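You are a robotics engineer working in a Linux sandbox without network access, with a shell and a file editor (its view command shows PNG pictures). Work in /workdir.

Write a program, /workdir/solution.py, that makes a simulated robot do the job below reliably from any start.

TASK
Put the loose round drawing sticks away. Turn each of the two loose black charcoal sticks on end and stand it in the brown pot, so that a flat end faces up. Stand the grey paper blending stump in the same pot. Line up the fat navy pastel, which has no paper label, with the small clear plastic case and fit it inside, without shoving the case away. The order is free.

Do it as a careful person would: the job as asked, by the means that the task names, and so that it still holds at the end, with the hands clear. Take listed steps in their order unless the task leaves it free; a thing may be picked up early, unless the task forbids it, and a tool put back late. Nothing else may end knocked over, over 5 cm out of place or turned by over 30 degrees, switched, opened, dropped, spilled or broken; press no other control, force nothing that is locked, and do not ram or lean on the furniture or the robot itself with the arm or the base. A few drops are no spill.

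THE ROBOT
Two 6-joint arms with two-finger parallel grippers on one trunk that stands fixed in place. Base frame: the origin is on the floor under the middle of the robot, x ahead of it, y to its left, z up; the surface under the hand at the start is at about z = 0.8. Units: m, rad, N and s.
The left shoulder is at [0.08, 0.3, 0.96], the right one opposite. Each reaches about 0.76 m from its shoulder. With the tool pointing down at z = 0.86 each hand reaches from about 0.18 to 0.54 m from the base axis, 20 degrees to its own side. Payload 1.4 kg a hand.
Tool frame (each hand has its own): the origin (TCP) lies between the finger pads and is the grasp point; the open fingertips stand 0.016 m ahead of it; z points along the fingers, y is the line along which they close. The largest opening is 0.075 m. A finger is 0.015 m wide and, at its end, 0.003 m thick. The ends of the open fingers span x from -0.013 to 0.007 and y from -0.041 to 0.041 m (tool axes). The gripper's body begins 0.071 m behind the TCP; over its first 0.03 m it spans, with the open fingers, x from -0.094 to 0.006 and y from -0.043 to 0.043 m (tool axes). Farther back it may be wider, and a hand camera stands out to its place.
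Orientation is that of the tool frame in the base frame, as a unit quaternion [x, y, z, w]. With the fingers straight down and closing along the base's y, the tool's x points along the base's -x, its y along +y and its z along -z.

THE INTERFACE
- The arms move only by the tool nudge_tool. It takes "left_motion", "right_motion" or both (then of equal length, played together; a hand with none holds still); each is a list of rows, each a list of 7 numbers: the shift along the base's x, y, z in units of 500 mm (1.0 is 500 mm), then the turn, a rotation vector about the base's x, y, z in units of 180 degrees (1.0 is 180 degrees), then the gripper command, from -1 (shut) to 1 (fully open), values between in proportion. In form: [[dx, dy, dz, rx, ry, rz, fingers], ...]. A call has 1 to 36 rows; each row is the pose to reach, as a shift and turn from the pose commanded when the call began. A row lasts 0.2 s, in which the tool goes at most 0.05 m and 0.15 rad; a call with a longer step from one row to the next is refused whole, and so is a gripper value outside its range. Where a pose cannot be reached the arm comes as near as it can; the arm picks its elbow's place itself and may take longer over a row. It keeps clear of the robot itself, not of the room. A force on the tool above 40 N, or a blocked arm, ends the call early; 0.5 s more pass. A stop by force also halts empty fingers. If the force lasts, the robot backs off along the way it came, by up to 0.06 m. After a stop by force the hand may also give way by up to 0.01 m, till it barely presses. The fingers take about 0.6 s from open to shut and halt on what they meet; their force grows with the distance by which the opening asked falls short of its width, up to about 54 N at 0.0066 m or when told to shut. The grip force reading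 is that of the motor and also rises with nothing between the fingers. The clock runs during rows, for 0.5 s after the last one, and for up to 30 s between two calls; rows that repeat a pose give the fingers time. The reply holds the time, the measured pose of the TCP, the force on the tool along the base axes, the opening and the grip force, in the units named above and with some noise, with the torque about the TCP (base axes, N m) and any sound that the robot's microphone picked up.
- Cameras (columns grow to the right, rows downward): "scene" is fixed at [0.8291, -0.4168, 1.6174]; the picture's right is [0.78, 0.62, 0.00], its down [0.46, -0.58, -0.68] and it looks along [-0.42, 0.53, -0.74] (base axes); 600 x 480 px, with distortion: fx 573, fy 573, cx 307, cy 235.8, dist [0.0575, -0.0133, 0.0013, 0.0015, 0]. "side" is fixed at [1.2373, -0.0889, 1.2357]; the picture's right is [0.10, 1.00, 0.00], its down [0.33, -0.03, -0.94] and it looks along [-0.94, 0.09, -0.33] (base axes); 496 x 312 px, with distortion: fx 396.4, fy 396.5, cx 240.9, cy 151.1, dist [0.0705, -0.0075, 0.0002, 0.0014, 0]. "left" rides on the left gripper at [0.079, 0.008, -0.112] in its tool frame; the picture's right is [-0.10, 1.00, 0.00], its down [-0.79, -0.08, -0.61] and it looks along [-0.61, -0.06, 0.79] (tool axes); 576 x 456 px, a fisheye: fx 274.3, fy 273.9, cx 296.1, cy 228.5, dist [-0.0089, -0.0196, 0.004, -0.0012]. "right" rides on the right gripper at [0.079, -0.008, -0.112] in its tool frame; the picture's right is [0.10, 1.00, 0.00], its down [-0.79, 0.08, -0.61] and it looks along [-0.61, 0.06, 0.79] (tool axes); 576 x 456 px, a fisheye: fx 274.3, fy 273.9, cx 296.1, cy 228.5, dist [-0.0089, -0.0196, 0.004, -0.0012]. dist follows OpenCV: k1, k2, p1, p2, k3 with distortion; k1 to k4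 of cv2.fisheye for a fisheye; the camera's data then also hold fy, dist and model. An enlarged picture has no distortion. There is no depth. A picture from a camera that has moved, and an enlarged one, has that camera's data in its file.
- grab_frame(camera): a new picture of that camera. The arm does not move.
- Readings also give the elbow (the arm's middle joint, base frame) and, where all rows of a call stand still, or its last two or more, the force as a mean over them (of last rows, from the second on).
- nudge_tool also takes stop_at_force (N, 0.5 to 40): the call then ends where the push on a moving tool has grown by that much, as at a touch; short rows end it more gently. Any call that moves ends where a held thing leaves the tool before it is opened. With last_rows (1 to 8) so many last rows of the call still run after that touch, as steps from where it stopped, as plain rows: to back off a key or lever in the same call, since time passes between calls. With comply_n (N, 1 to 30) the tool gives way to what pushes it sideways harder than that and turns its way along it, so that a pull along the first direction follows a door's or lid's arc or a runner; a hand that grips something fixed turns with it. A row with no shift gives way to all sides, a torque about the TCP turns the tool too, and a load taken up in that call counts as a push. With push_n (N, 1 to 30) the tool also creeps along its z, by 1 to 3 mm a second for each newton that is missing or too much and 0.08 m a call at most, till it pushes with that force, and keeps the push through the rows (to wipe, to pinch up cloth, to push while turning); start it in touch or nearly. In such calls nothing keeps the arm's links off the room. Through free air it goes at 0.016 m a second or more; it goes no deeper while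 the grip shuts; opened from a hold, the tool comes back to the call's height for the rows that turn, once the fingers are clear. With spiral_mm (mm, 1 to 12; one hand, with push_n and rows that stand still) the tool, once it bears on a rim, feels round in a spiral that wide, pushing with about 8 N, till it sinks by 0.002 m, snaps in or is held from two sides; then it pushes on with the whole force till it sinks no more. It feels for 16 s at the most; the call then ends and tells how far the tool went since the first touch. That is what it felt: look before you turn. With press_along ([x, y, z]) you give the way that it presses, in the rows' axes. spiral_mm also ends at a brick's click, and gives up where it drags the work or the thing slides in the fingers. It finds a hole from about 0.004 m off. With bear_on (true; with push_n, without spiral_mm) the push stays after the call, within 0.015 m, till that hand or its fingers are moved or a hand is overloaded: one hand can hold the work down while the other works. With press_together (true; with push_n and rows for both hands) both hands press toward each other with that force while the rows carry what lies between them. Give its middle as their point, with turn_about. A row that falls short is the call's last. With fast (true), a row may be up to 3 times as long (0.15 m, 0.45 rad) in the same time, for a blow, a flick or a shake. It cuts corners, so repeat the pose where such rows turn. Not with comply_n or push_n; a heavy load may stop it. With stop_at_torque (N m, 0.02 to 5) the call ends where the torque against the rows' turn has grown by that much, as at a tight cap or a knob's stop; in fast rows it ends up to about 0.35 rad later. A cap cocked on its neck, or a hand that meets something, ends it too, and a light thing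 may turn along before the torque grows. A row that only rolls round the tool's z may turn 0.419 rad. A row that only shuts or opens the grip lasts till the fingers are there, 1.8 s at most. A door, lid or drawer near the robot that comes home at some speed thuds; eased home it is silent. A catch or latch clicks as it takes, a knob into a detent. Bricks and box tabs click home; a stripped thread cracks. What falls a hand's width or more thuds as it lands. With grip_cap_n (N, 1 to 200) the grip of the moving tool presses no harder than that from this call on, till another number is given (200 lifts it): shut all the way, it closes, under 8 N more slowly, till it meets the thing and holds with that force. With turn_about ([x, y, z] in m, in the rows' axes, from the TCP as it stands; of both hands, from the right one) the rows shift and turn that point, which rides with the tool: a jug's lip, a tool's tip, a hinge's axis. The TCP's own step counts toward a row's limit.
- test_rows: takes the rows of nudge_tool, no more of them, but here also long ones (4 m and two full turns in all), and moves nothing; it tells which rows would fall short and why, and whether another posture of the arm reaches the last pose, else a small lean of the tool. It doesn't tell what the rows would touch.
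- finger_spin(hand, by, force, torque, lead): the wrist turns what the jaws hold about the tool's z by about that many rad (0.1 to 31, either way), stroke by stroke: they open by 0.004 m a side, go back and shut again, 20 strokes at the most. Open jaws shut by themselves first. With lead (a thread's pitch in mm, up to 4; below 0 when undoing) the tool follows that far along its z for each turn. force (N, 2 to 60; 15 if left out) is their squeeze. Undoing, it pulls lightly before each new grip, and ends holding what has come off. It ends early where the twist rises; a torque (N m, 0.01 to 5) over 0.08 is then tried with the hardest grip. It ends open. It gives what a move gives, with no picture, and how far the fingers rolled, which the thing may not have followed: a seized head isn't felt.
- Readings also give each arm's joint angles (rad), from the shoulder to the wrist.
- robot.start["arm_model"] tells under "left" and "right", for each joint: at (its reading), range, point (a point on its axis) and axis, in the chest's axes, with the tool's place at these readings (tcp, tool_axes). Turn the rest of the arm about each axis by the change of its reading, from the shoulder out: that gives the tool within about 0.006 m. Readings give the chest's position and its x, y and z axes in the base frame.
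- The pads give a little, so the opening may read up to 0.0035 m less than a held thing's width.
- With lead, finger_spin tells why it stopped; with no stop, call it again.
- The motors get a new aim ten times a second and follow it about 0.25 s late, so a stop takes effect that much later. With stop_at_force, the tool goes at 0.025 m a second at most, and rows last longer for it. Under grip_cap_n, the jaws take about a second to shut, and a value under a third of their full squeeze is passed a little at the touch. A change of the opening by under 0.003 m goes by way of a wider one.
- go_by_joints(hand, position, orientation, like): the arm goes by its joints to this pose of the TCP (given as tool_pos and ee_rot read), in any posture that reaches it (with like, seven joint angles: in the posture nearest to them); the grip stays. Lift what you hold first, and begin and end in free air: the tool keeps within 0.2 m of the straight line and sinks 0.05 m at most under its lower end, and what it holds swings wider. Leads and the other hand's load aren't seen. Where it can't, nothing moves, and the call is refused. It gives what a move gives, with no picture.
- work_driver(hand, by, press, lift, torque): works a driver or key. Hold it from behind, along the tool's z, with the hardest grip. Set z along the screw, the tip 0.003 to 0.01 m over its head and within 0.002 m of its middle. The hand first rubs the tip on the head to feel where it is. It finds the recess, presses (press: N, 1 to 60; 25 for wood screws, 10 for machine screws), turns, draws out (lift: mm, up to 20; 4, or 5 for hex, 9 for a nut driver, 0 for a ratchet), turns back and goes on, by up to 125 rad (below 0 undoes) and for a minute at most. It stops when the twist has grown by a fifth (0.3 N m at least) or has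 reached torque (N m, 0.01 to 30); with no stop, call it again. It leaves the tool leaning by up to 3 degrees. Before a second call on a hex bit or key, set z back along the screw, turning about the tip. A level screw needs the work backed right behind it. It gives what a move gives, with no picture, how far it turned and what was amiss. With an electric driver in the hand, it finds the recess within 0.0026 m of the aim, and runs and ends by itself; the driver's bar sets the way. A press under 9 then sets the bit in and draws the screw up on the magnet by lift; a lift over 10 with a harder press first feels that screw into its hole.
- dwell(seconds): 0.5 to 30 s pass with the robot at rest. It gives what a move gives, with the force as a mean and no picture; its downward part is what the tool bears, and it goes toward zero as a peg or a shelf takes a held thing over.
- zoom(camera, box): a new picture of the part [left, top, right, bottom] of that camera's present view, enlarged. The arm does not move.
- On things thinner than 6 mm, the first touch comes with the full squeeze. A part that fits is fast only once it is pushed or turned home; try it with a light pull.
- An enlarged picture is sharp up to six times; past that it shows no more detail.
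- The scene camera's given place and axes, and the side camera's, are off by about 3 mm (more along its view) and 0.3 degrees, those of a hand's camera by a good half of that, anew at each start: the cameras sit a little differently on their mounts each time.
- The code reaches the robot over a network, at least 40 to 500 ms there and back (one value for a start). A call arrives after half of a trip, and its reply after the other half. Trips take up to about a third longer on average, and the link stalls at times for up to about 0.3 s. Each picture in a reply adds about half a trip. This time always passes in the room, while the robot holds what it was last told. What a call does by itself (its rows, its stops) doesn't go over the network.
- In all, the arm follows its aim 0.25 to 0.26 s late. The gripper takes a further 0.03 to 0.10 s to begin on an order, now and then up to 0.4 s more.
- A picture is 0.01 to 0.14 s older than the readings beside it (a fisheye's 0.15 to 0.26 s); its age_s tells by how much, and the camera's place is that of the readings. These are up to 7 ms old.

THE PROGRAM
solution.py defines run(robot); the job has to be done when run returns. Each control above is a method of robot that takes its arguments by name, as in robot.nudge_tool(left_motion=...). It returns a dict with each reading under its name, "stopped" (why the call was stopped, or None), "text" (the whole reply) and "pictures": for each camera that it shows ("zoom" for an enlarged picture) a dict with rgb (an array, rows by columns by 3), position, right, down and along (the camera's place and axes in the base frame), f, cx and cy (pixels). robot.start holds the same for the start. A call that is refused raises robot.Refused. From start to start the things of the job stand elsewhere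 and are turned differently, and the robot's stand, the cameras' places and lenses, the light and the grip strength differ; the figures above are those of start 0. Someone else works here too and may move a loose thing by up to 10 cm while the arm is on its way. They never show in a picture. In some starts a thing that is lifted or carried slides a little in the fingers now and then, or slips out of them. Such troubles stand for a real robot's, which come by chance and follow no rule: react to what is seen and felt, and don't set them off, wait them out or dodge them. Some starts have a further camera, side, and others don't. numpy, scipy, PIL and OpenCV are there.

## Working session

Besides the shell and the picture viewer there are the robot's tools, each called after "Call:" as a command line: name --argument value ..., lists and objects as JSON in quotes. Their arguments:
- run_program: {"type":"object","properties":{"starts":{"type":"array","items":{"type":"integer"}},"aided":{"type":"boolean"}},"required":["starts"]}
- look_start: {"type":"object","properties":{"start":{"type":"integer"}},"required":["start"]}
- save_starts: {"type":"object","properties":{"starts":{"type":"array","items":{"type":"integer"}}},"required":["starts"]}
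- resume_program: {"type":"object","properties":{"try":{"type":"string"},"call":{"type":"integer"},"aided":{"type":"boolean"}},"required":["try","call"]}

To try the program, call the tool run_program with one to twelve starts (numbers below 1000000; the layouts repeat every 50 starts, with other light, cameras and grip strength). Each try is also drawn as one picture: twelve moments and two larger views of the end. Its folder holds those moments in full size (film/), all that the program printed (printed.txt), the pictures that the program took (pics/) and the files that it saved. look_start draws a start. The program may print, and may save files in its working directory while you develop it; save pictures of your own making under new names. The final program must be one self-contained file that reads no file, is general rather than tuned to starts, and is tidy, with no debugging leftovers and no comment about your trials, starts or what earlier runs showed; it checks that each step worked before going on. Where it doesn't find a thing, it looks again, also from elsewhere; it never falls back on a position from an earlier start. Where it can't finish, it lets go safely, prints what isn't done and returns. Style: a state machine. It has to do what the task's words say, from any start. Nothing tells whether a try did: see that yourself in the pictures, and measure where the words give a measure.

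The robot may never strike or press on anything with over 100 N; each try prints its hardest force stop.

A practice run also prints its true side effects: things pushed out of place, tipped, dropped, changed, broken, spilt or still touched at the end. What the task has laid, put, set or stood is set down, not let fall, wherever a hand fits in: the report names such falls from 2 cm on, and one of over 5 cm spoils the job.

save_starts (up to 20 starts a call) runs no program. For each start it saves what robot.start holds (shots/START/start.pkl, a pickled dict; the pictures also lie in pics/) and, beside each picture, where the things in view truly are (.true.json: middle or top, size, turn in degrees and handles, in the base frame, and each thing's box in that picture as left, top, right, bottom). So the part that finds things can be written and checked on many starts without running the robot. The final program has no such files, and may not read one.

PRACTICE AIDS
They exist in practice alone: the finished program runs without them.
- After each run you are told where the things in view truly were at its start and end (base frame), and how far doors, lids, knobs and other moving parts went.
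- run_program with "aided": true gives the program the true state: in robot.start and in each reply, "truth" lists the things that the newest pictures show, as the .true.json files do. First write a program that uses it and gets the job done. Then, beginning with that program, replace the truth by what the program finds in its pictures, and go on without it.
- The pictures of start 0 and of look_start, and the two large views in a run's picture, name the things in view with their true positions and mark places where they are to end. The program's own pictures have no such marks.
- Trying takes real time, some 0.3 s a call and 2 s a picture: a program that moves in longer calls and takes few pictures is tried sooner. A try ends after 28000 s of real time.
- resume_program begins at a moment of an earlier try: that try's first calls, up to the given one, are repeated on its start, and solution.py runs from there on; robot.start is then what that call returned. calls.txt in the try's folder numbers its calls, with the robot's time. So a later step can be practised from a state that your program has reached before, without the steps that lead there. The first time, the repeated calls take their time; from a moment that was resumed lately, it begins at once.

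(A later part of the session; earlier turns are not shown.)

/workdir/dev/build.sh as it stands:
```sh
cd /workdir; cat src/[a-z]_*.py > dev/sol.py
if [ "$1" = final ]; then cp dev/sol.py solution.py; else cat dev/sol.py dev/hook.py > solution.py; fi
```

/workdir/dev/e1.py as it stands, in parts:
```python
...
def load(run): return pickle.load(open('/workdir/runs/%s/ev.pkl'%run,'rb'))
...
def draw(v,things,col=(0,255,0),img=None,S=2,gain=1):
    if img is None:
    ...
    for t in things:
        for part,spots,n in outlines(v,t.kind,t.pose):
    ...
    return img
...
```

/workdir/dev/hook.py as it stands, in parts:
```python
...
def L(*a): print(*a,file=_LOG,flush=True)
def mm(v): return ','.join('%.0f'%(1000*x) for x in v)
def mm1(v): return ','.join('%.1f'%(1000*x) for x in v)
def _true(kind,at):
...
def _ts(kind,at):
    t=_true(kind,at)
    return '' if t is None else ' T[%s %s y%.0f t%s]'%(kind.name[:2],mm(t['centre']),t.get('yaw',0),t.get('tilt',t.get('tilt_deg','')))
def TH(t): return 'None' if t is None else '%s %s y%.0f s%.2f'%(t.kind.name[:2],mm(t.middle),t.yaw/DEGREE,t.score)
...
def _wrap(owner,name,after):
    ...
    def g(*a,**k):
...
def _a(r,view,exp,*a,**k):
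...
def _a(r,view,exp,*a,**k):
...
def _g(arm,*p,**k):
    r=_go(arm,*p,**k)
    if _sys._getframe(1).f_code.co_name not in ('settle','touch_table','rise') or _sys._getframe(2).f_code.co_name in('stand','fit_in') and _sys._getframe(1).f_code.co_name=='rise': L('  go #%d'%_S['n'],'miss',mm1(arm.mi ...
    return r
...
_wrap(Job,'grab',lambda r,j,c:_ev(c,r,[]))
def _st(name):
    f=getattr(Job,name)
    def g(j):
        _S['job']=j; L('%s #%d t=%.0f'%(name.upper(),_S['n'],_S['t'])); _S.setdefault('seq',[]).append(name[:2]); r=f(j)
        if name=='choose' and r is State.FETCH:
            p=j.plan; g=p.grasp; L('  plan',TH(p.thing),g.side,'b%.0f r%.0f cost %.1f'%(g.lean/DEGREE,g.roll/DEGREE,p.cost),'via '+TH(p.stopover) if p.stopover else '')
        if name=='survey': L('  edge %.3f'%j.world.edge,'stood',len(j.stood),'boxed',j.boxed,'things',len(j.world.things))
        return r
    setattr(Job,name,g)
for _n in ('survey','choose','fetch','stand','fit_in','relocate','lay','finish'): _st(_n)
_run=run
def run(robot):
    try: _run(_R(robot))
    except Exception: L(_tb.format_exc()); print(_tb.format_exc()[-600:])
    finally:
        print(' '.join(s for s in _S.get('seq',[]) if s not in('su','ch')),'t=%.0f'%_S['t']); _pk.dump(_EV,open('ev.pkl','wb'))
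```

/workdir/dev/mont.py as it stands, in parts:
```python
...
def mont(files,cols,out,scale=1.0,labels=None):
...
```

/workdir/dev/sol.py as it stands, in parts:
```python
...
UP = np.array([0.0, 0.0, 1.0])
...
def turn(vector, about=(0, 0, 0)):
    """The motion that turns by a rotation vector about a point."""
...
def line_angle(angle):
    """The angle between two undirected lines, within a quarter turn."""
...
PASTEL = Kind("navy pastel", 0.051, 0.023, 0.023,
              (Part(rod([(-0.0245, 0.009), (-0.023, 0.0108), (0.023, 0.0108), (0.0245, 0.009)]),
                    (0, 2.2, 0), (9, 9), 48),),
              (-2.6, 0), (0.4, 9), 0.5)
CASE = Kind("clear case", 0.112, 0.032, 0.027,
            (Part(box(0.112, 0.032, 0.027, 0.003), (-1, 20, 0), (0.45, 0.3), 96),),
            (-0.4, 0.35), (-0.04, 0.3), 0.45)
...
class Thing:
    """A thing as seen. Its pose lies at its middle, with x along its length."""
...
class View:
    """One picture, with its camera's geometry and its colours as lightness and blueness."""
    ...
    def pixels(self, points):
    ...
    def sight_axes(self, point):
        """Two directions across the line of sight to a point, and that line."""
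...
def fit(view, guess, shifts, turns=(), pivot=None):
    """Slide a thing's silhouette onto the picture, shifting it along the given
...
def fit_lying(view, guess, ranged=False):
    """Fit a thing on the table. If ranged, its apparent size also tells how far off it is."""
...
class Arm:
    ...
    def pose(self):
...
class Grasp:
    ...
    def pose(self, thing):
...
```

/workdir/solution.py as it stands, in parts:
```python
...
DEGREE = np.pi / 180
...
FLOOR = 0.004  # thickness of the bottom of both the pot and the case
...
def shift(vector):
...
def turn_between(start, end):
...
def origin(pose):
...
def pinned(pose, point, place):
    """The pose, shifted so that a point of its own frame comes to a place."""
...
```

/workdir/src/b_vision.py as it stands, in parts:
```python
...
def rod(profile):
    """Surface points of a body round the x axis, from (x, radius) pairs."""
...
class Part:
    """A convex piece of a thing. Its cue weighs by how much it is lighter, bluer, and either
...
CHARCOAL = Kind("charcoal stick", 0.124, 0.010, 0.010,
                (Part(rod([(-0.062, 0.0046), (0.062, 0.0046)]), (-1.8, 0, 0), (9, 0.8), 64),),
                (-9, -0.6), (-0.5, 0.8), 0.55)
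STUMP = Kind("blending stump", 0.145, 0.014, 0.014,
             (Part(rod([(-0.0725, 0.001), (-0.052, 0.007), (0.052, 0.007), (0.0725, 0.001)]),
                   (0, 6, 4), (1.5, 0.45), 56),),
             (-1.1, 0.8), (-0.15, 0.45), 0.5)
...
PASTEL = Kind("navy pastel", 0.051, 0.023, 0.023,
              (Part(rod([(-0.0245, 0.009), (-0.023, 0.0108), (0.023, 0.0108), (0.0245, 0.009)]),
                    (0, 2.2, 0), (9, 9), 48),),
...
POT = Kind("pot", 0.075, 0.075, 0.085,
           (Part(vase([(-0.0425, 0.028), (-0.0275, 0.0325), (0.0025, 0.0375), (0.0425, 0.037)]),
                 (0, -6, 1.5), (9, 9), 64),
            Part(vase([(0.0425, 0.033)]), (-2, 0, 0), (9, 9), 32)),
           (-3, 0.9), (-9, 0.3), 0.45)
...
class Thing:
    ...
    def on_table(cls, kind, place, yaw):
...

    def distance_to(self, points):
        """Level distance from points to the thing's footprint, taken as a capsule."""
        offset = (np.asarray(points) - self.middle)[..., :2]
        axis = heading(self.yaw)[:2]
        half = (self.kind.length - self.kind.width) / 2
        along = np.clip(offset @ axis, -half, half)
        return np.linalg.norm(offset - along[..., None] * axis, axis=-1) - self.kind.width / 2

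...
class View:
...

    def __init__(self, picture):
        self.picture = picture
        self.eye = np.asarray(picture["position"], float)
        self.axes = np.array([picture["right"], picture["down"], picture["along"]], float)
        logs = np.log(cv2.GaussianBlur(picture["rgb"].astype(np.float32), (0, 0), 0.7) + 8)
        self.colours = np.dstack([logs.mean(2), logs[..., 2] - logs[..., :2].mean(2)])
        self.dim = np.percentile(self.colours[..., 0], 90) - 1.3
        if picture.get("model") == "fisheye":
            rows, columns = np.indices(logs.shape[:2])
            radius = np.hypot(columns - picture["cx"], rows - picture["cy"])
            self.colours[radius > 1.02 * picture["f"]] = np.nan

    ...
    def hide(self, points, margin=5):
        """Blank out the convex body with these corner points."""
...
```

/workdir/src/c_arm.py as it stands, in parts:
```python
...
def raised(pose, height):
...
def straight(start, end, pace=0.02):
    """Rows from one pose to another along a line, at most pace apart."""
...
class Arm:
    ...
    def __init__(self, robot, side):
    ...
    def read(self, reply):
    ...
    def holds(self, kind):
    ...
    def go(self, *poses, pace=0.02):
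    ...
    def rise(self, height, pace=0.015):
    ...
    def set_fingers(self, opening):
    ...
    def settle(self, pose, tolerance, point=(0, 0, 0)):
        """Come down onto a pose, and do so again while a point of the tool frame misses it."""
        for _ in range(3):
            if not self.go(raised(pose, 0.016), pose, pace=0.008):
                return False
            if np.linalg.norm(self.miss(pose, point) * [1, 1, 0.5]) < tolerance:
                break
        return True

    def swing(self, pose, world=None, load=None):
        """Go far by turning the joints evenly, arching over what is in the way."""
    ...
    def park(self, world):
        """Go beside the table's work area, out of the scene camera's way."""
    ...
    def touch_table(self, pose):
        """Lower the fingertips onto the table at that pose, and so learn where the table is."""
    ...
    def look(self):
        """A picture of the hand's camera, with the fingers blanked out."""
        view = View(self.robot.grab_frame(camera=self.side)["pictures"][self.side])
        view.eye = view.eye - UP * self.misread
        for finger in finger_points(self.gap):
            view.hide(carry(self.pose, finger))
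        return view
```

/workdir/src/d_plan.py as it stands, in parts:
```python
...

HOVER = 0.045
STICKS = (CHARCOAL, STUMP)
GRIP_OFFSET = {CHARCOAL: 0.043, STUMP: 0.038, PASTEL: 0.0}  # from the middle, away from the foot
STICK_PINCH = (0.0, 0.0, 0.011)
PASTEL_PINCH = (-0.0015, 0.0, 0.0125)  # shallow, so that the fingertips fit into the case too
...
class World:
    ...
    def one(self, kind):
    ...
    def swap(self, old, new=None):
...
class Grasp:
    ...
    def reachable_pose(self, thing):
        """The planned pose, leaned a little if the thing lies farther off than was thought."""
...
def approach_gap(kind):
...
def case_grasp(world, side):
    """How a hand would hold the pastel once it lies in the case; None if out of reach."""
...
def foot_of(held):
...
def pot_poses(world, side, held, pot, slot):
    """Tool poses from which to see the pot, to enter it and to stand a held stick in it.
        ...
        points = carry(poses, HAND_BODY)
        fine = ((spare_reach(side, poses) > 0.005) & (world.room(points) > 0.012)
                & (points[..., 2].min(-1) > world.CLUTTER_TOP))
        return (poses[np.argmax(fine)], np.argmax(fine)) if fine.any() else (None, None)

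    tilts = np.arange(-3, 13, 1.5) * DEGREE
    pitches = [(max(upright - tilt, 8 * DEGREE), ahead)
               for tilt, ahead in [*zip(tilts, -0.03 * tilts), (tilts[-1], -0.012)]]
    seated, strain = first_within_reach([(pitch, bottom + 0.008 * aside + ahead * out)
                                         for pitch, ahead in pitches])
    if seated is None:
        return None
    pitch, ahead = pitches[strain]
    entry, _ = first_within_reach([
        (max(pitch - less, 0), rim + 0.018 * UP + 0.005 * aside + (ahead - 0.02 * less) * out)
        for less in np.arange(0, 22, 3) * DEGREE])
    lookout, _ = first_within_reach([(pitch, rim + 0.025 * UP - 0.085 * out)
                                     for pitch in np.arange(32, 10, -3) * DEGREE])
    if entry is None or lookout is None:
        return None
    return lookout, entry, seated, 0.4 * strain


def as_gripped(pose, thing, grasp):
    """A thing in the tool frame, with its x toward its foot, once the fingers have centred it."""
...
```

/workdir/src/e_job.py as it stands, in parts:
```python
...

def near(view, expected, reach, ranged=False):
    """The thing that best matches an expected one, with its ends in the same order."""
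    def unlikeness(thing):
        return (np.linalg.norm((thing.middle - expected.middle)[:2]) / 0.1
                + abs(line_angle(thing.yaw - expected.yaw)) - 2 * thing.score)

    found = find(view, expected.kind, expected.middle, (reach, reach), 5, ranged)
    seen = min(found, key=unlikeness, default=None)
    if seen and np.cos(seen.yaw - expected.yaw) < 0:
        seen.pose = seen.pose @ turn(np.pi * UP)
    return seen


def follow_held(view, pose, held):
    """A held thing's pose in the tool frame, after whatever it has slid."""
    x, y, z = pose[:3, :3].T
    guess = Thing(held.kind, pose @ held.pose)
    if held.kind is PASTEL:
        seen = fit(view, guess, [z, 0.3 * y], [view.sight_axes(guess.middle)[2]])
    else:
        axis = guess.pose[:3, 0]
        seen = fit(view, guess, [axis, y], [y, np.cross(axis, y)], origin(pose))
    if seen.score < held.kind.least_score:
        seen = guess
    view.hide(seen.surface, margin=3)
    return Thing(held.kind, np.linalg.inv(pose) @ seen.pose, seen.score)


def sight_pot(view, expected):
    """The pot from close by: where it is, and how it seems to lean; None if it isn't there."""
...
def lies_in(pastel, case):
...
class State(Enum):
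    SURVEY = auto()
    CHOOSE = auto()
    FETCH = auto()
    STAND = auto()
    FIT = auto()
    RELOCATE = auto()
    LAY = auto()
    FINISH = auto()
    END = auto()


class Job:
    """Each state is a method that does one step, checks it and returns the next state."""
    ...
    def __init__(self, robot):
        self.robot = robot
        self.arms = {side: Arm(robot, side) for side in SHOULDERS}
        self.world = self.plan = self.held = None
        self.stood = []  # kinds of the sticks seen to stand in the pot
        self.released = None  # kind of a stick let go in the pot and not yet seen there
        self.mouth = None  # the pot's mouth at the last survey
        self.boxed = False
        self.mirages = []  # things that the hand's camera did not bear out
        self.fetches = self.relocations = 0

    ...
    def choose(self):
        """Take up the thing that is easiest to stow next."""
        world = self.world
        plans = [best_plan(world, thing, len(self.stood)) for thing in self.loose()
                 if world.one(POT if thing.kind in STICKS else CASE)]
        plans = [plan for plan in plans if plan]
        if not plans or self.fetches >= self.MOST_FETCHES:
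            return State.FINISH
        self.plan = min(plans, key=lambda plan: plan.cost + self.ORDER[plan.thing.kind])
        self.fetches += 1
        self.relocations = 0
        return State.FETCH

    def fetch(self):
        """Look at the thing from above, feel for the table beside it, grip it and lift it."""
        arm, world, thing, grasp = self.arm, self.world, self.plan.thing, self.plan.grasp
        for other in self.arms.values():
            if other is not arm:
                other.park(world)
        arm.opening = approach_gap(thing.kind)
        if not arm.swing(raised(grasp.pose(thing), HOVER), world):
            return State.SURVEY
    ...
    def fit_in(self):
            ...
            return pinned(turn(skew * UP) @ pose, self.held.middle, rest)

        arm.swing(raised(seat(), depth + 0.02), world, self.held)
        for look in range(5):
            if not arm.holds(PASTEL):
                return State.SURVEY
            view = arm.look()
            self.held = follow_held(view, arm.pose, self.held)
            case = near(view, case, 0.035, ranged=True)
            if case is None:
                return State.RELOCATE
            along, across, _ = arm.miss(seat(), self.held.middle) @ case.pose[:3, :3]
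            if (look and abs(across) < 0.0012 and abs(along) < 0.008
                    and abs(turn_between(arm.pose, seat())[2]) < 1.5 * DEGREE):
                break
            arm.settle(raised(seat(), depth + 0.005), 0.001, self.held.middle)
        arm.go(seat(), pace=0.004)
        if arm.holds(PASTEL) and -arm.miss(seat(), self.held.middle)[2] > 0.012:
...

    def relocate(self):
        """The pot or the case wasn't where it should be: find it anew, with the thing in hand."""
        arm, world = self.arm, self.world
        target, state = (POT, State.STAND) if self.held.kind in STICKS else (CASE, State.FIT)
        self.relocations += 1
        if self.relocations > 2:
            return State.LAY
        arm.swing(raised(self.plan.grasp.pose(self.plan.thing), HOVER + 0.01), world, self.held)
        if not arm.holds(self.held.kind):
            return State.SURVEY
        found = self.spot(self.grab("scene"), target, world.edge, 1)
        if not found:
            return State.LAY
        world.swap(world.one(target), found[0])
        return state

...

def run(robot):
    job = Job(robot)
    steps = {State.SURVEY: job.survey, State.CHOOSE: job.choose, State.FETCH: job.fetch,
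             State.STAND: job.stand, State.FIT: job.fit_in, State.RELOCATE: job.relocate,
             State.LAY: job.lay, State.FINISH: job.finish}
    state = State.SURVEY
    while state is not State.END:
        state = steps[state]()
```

View /tmp/e.png

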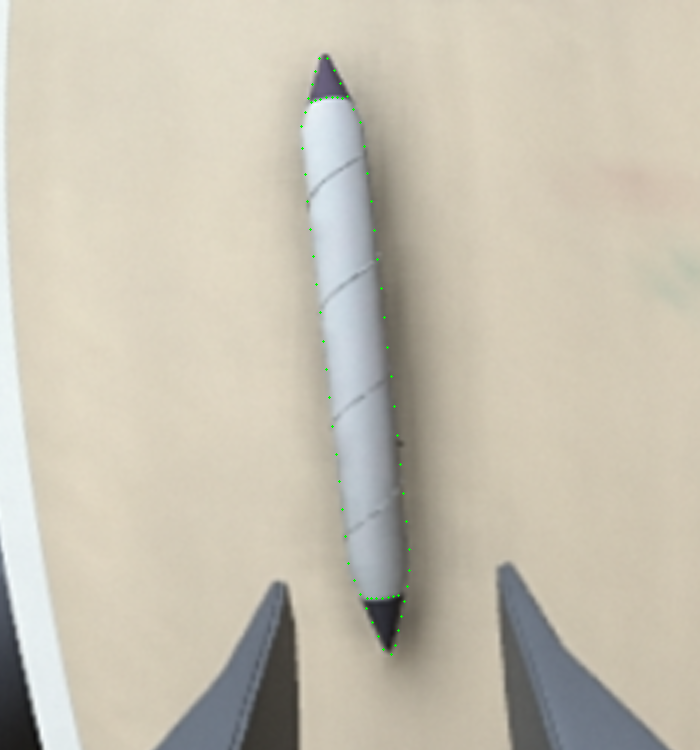

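```bash
cd /workdir; cat > /tmp/t1.py <<'E'
import sys; sys.path.insert(0,'/workdir/dev')
from e1 import *
ev=load('009_start0'); ims=[]
for e in ev:
    if e['tag']=='held' and e['exp'][0]==PASTEL.name:
        v=View(e['pic']); v.eye=e['eye']; pose=e['tool']; x,y,z=pose[:3,:3].T
        g=Thing(PASTEL,e['things'][0][1]); a=v.sight_axes(g.middle)
        t=fit(v,g,[a[0],a[1],2*a[2]],[a[2]])
        tp=[q for q in e['truth'] if q['name']=='fat pastel'][0]; tc=[q for q in e['truth'] if q['name']=='clear pastel case'][0]
        c0=[q for q in ev if q['tag']=='near' and q['pic']['n']==e['pic']['n']][0]; c=Thing(CASE,c0['things'][0][1])
        ax=c.pose[:3,:3]; yw=np.radians(tc['yaw']); tax=turn(line_angle(yw)*UP)[:3,:3]
        print(e['pic']['n'],np.round((np.linalg.inv(pose)@t.pose)[:3,3]*1e3,1),'%.2f'%t.score,'old',np.round((g.middle-c.middle)@ax*1e3,1),'new',np.round((t.middle-c.middle)@ax*1e3,1),'true',np.round((np.array(tp['centre'])-tc['centre'])@tax*1e3,1))
        if e['pic']['n'] in (91,195):
            u=np.int32(v.pixels(t.middle)*6); ims.append(draw(v,[t],S=6,gain=1.3)[u[1]-250:u[1]+250,u[0]-400:u[0]+400])
    if e['tag']=='near' and e['pic']['n'] in (80,183):
        v=View(e['pic']); v.eye=e['eye']; t=fit_lying(v,Thing(PASTEL,e['things'][0][1]),True); print('table',np.round(t.middle*1e3,1))
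        u=np.int32(v.pixels(t.middle)*6); ims.append(draw(v,[t],S=6,gain=1.3)[u[1]-250:u[1]+250,u[0]-400:u[0]+400])
print(tp,tc)
mont(ims,2,'/tmp/e.png')
E
python3 /tmp/t1.py
```

```text
table [473.5  35.8 813.3]
87 [ 3.8 -1.4  4.3] 0.85 old [ 4.6 -3.4 48.3] new [ 2.9  1.5 53.8] true [ 3.  -0.5 52. ]
91 [ 3.9 -0.6  1.7] 0.83 old [-0.5  0.3 29.7] new [-1.7  5.6 35.7] true [-1.8  1.3 32. ]
100 [ 3.1 -0.9  3.7] 0.85 old [ 5.6 -0.3 56.5] new [ 4.3  3.8 61.5] true [ 4.5  2.3 60. ]
103 [ 5.2 -1.1  1.7] 0.86 old [-0.3 -1.7 29.3] new [-2.2  4.9 36.6] true [-1.8  1.3 34. ]
107 [ 4.7 -1.   1.4] 0.86 old [ 2.9  1.3 36.2] new [ 1.1  7.4 43.3] true [ 1.7  3.8 39. ]
111 [ 3.9 -0.6  3. ] 0.86 old [ 0.6  0.6 28.5] new [-1.   5.7 34.5] true [-1.4  3.3 32. ]
120 [ 4.7 -0.8  0.7] 0.87 old [ 4.4 -0.1 56.7] new [ 2.5  5.9 64. ] true [ 2.4  2.7 60. ]
124 [ 4.4 -1.3  1.9] 0.85 old [-0.  -1.3 33.3] new [-2.1  4.5 40. ] true [-1.8  1.3 37. ]
126 [ 3.4 -0.4  2.8] 0.84 old [ 0.3  0.2 31.1] new [-0.6  4.7 36.4] true [-0.5  3.1 34. ]
table [480.   32.1 815.7]
191 [ 4.9 -1.4  4.2] 0.88 old [ 6.1 -1.4 46.5] new [ 3.5  5.2 54.5] true [ 3.5  3.5 52. ]
195 [ 5.2 -0.8  3.3] 0.87 old [ 1.  -1.1 34. ] new [-1.2  5.9 42.3] true [-1.4  4.2 40. ]
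204 [ 5.5 -1.2  4.1] 0.88 old [ 4.2 -1.9 51.7] new [ 1.1  5.2 59.8] true [ 1.4  2.8 57. ]
208 [1.3 1.4 9.5] 0.76 old [ 0.7 -1.1 30.2] new [-0.6  1.2 33.4] true [-2.6  3.4 36. ]
{'name': 'fat pastel', 'centre': [0.466, -0.114, 0.849], 'size': [0.051, 0.023, 0.023], 'yaw': -171.0, 'tilt': 20, 'foot_top_z': [0.834, 0.864]} {'name': 'clear pastel case', 'centre': [0.469, -0.117, 0.813], 'size': [0.112, 0.032, 0.027], 'yaw': -172.0, 'tilt': 0, 'foot_top_z': [0.8, 0.827]}
```

View /tmp/e.png

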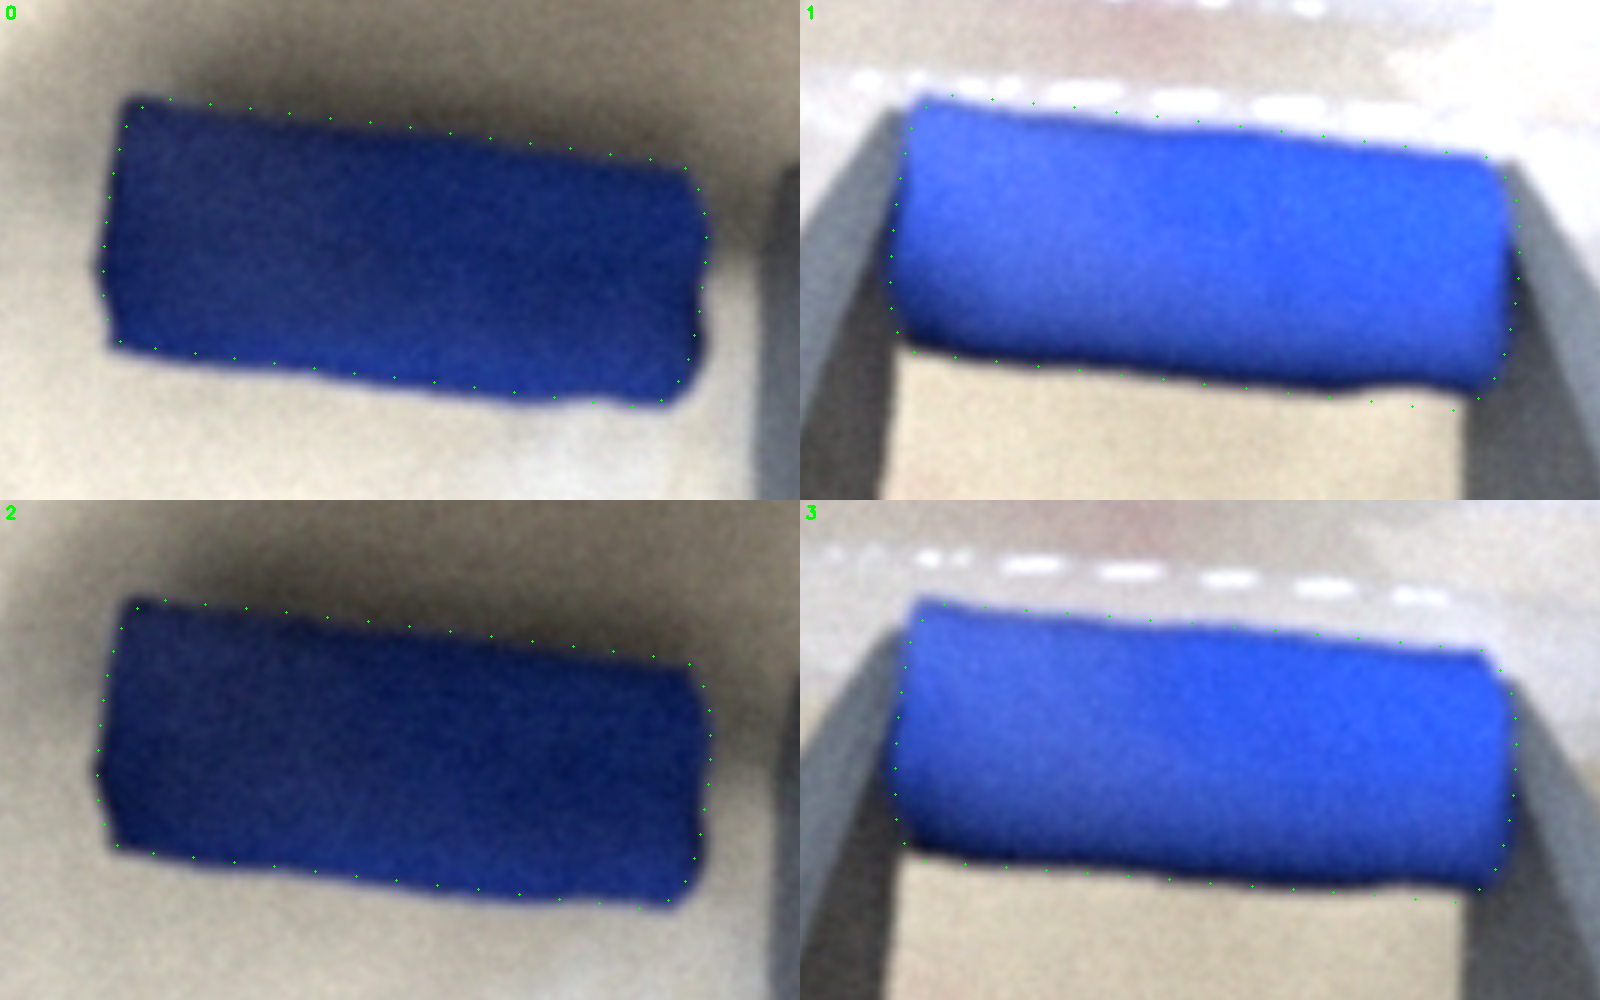

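```bash
cd /workdir; python3 - <<'E'
import re
def sub(f,a,b,n=1):
    s=open(f).read(); assert a in s,(f,a); open(f,'w').write(s.replace(a,b,n))
V='src/b_vision.py'; A='src/c_arm.py'; P='src/d_plan.py'; J='src/e_job.py'
sub(V,"(Part(rod([(-0.0245, 0.009), (-0.023, 0.0108), (0.023, 0.0108), (0.0245, 0.009)]),","(Part(rod([(-0.0252, 0.009), (-0.024, 0.0107), (0.024, 0.0107), (0.0252, 0.009)]),")
sub(V,'''    def __init__(self, picture):
        self.picture = picture
        self.eye = np.asarray(picture["position"], float)
''','''    def __init__(self, picture, eye=None):
        self.picture = picture
        self.eye = np.asarray(picture["position"] if eye is None else eye, float)
''')
sub(A,'''        view = View(self.robot.grab_frame(camera=self.side)["pictures"][self.side])
        view.eye = view.eye - UP * self.misread
''','''        picture = self.robot.grab_frame(camera=self.side)["pictures"][self.side]
        view = View(picture, picture["position"] - UP * self.misread)
''')
sub(A,'''            if np.linalg.norm(self.miss(pose, point) * [1, 1, 0.5]) < tolerance:''','''            if np.linalg.norm(self.miss(pose, point) * [1, 1, 0.6]) < tolerance:''')
sub(P,"GRIP_OFFSET = {CHARCOAL: 0.043, STUMP: 0.038, PASTEL: 0.0}","GRIP_OFFSET = {CHARCOAL: 0.047, STUMP: 0.042, PASTEL: 0.0}")
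sub(P,"bottom + 0.008 * aside + ahead * out","bottom - 0.010 * aside + ahead * out")
sub(P,"rim + 0.018 * UP + 0.005 * aside + (ahead - 0.02 * less) * out","rim + 0.018 * UP - 0.005 * aside + (ahead - 0.02 * less) * out")
sub(P,"rim + 0.025 * UP - 0.085 * out","rim + 0.025 * UP - 0.11 * out")
sub(P,"np.arange(32, 10, -3)","np.arange(35, 10, -3)")
s=open(J).read()
s=s.replace('def near(view, expected, reach, ranged=False):','def near(view, expected, reach):').replace("(reach, reach), 5, ranged)","(reach, reach), 5, ranged=True)").replace(", ranged=True)\n            if case",")\n            if case")
s=s.replace('''    x, y, z = pose[:3, :3].T
    guess = Thing(held.kind, pose @ held.pose)
    if held.kind is PASTEL:
        seen = fit(view, guess, [z, 0.3 * y], [view.sight_axes(guess.middle)[2]])
    else:
        axis = guess.pose[:3, 0]
''','''    guess = Thing(held.kind, pose @ held.pose)
    if held.kind is PASTEL:
        across, down, ray = view.sight_axes(guess.middle)
        seen = fit(View(view.picture, view.eye), guess, [across, down, 2 * ray], [pose[:3, 2]])
    else:
        axis, y = guess.pose[:3, 0], pose[:3, 1]
''')
a=s.index('    def fetch(self):'); b=s.index('    def relocate(self):')
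s=s[:a]+'''    def approach(self):
        """Bring the open hand over the thing, and see whether it lies as planned."""
        arm, world, thing = self.arm, self.world, self.plan.thing
        for other in self.arms.values():
            if other is not arm:
                other.park(world)
        arm.opening = approach_gap(thing.kind)
        if not arm.swing(raised(self.plan.grasp.pose(thing), HOVER), world):
            return State.SURVEY
        self.seen = seen = near(arm.look(), thing, 0.06)
        if seen is None:
            self.mirages.append(thing)
            return State.SURVEY
        if (np.linalg.norm((seen.middle - thing.middle)[:2]) > 0.035
                or abs(line_angle(seen.yaw - thing.yaw)) > 15 * DEGREE):
            world.swap(thing, seen.laid_flat())
            return State.CHOOSE
        return State.GRIP

    def straddle_stick(self, seen):
        """Set the fingertips on the table on both sides of a stick; returns it as seen then."""
        arm, grasp = self.arm, self.plan.grasp
        for _ in range(3):
            if not arm.touch_table(grasp.reachable_pose(seen.laid_flat())):
                return None
            seen = near(arm.look(), seen.laid_flat(), 0.025)
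            if seen is None:
                return None
            pose = grasp.reachable_pose(seen.laid_flat())
            if (np.linalg.norm(arm.miss(pose, STICK_PINCH)[:2]) < 0.005
                    and abs(turn_between(arm.pose, pose)[2]) < 6 * DEGREE):
                break
        return seen.laid_flat()

    def straddle_pastel(self, seen):
        """Steer the fingertips to the pastel's ends by eye; returns it as seen then."""
        arm, grasp = self.arm, self.plan.grasp
        for _ in range(4):
            if not arm.settle(grasp.reachable_pose(seen), 0.0012, PASTEL_PINCH):
                return None
            seen = near(arm.look(), seen, 0.025)
            if seen is None:
                return None
            miss = arm.miss(grasp.reachable_pose(seen), PASTEL_PINCH) @ arm.pose[:3, :3]
            if (np.abs(miss) < (0.002, 0.004, 0.002)).all():
                break
        return seen

    def grip(self):
        """Get the fingers round the thing, shut them and lift it."""
        arm, thing = self.arm, self.plan.thing
        seen = (self.straddle_stick if thing.kind in STICKS else self.straddle_pastel)(self.seen)
        if seen is None:
            return State.SURVEY
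        self.held = as_gripped(arm.pose, seen, self.plan.grasp)
        arm.set_fingers(0)
        if not arm.holds(thing.kind):
            arm.set_fingers(approach_gap(thing.kind))
            return State.SURVEY
        self.world.swap(thing)
        arm.rise(HOVER + 0.02)
        if not arm.holds(thing.kind):
            return State.SURVEY
        if self.plan.stopover:
            return State.LAY
        return State.STAND if thing.kind in STICKS else State.ALIGN

    def stand(self):
        """Turn the held stick on end, lower it into the pot and let go of it there."""
        arm, world, kind, slot = self.arm, self.world, self.held.kind, len(self.stood)
        self.held = follow_held(arm.look(), arm.pose, self.held)
        poses = pot_poses(world, arm.side, self.held, world.one(POT), slot)
        if poses is None:
            return State.LAY
        arm.misread = 0.0
        arm.swing(poses[0], world, self.held)
        if not arm.holds(kind):
            return State.SURVEY
        view = arm.look()
        self.held = follow_held(view, arm.pose, self.held)
        pot = sight_pot(view, world.one(POT))
        if pot is None:
            return State.RELOCATE
        levelling = turn(np.cross(pot.pose[:3, 2], UP), origin(arm.pose))
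        askew = np.linalg.inv(arm.pose) @ levelling @ arm.pose
        pot = Thing(POT, levelling @ pot.pose)
        stick = Thing(kind, askew @ self.held.pose)
        poses = pot_poses(world, arm.side, stick, pot, slot)
        if poses is None:
            return State.LAY
        lookout, entry, seated, _ = poses
        arm.settle(entry, 0.004, foot_of(stick))
        if not arm.holds(kind):
            return State.SURVEY
        follow_held(arm.look(), arm.pose, self.held)
        for waypoint in straight(entry, seated, 0.04):
            arm.go(waypoint, pace=0.008)
            if -arm.miss(waypoint, foot_of(stick))[2] > 0.014:
                break
        for _ in range(2):
            left = -arm.miss(seated, foot_of(stick))[2]
            if 0.001 < left < 0.03:
                arm.rise(-min(left + 0.002, 0.006))
        if arm.holds(kind) and -arm.miss(seated, foot_of(stick))[2] > 0.025:
            arm.go(raised(entry, 0.02), raised(lookout, 0.02))
            return State.RELOCATE
        arm.set_fingers(approach_gap(kind))
        self.released = kind
        back = arm.pose @ shift([0, 0, -0.05])
        arm.go(raised(back, 0.01), raised(back @ shift([0, 0, -0.03]), 0.05), pace=0.012)
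        return State.SURVEY

    def seat(self):
        """The tool's pose at which the held pastel would lie in the case as last seen."""
        case = self.seen
        rest = case.middle + UP * (FLOOR + (PASTEL.height - CASE.height) / 2)
        pose = self.stowing.reachable_pose(case)
        skew = line_angle(case.yaw - Thing(PASTEL, pose @ self.held.pose).yaw)
        return pinned(turn(skew * UP) @ pose, self.held.middle, rest)

    def gauge(self):
        """Look at the held pastel and the case. Returns how far the pastel is from its seat:
        along the case, across it and above it; None if one of the two is gone."""
        arm = self.arm
        if not arm.holds(PASTEL):
            return None
        view = arm.look()
        self.held = follow_held(view, arm.pose, self.held)
        case = near(view, self.seen, 0.035)
        if case is None:
            return None
        self.seen = case
        return -arm.miss(self.seat(), self.held.middle) @ case.pose[:3, :3]

    def align(self):
        """Carry the pastel over the case and line the two up by eye."""
        arm, world = self.arm, self.world
        self.seen, self.stowing = world.one(CASE), case_grasp(world, arm.side)
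        if self.stowing is None:
            return State.LAY
        arm.swing(raised(self.seat(), CASE_DEPTH + 0.025), world, self.held)
        for _ in range(6):
            offset = self.gauge()
            if offset is None:
                return State.RELOCATE
            if ((np.abs(offset) < (0.008, 0.0012, CASE_DEPTH + 0.004)).all()
                    and abs(turn_between(arm.pose, self.seat())[2]) < 1.5 * DEGREE):
                break
            height = CASE_DEPTH + (0.006 if offset[2] > CASE_DEPTH + 0.015 else 0.0)
            arm.settle(raised(self.seat(), height), 0.001, self.held.middle)
        return State.INSERT if abs(offset[1]) < 0.003 else State.RELOCATE

    def insert(self):
        """Ease the pastel down into the case, stepping aside where it catches on the rim."""
        arm = self.arm
        arm.go(raised(self.seat(), 0.009), pace=0.004)
        for attempt in range(5):
            offset = self.gauge()
            if offset is None or offset[2] < 0.0135 or attempt == 4:
                break
            step = np.copysign(max(abs(offset[1]), 0.0012), -offset[1])
            aside = shift(step * self.seen.pose[:3, 1] - 0.001 * UP) @ arm.pose
            arm.go(raised(aside, 0.02), aside, pace=0.005)
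        if offset is None or offset[2] > 0.02 or abs(offset[1]) > 0.005:
            arm.rise(0.06)
            return State.RELOCATE
        if offset[2] < 0.0135:
            arm.rise(min(0.003 - offset[2], 0), pace=0.003)
        arm.set_fingers(approach_gap(CASE))
        arm.rise(0.06, pace=0.008)
        view, case = arm.look(), self.seen
        pastel = near(view, Thing(PASTEL, case.pose), 0.03)
        if pastel:
            view.hide(pastel.surface, margin=3)
            self.boxed = lies_in(pastel, near(view, case, 0.02) or case)
        return State.SURVEY

'''+s[b:]
s=s.replace('''    FETCH = auto()
    STAND = auto()
    FIT = auto()
''','''    APPROACH = auto()
    GRIP = auto()
    STAND = auto()
    ALIGN = auto()
    INSERT = auto()
''').replace("return State.FETCH","return State.APPROACH").replace("(CASE, State.FIT)","(CASE, State.ALIGN)")
s=s.replace('''        self.relocations += 1
        if self.relocations > 2:''','''        self.relocations += 1
        if not arm.holds(self.held.kind):
            return State.SURVEY
        if self.relocations > 2:''')
s=s.replace('''        self.world = self.plan = self.held = None
''','''        self.world = self.plan = self.held = None
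        self.seen = None  # what the hand is making for, as its camera last showed it
        self.stowing = None  # how the hand holds the pastel once that lies in the case
''')
a=s.index('def run(robot):')
s=s[:a]+'''def run(robot):
    job, state = Job(robot), State.SURVEY
    while state is not State.END:
        state = getattr(job, state.name.lower())()
'''
open(J,'w').write(s)
sub(P,"HOVER = 0.045\n","HOVER = 0.045\nCASE_DEPTH = CASE.height - FLOOR\n")
sub(V,'''    def distance_to(self, points):''','''    def laid_flat(self):
        """The same thing at the height of the table."""
        return Thing(self.kind, Thing.on_table(self.kind, self.middle, self.yaw).pose, self.score)

    def distance_to(self, points):''')
H='dev/hook.py'
sub(H,"('survey','choose','fetch','stand','fit_in','relocate','lay','finish')","('survey','choose','approach','grip','stand','align','insert','relocate','lay','finish')")
sub(H,"State.FETCH","State.APPROACH")
sub(H,"in('stand','fit_in')","in('stand','insert')")
sub(H,"def _st(name):","""def _a(r,j):
    if r is None: return
    p=_true(PASTEL,j.seen.middle); c=_true(CASE,j.seen.middle); o=''
    if p and c:
        y=np.radians(c['yaw']); y+=np.pi*(np.cos(y-j.seen.yaw)<0)
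        o='true '+mm((np.array(p['centre'])-c['centre']-UP*0.002)@turn(y*UP)[:3,:3])+' ct%s'%c.get('tilt')
    L('  GAUGE',mm1(r),o)
_wrap(Job,'gauge',_a)
def _st(name):""")
sub(H,"    return '' if t is None else ' T[%s %s y%.0f t%s]'%(kind.name[:2],mm(t['centre']),t.get('yaw',0),t.get('tilt',t.get('tilt_deg','')))","    return '' if t is None else ' T[%s %s y%.0f t%s%s]'%(kind.name[:2],mm(t['centre']),t.get('yaw',0),t.get('tilt',t.get('tilt_deg','')),' f%.0f'%(1000*t['foot_top_z'][0]) if kind in STICKS and 'foot_top_z' in t else '')")
sub(H,"print(' '.join(s for s in _S.get('seq',[]) if s not in('su','ch'))","print(' '.join(s for s in _S.get('seq',[]) if s not in('su','ch','fi'))")
E
sh dev/build.sh; grep -n "ranged" src/e_job.py; python3 -c "import ast;ast.parse(open('solution.py').read())"
```

```text
16:    found = find(view, expected.kind, expected.middle, (reach, reach), 5, ranged=True)
```

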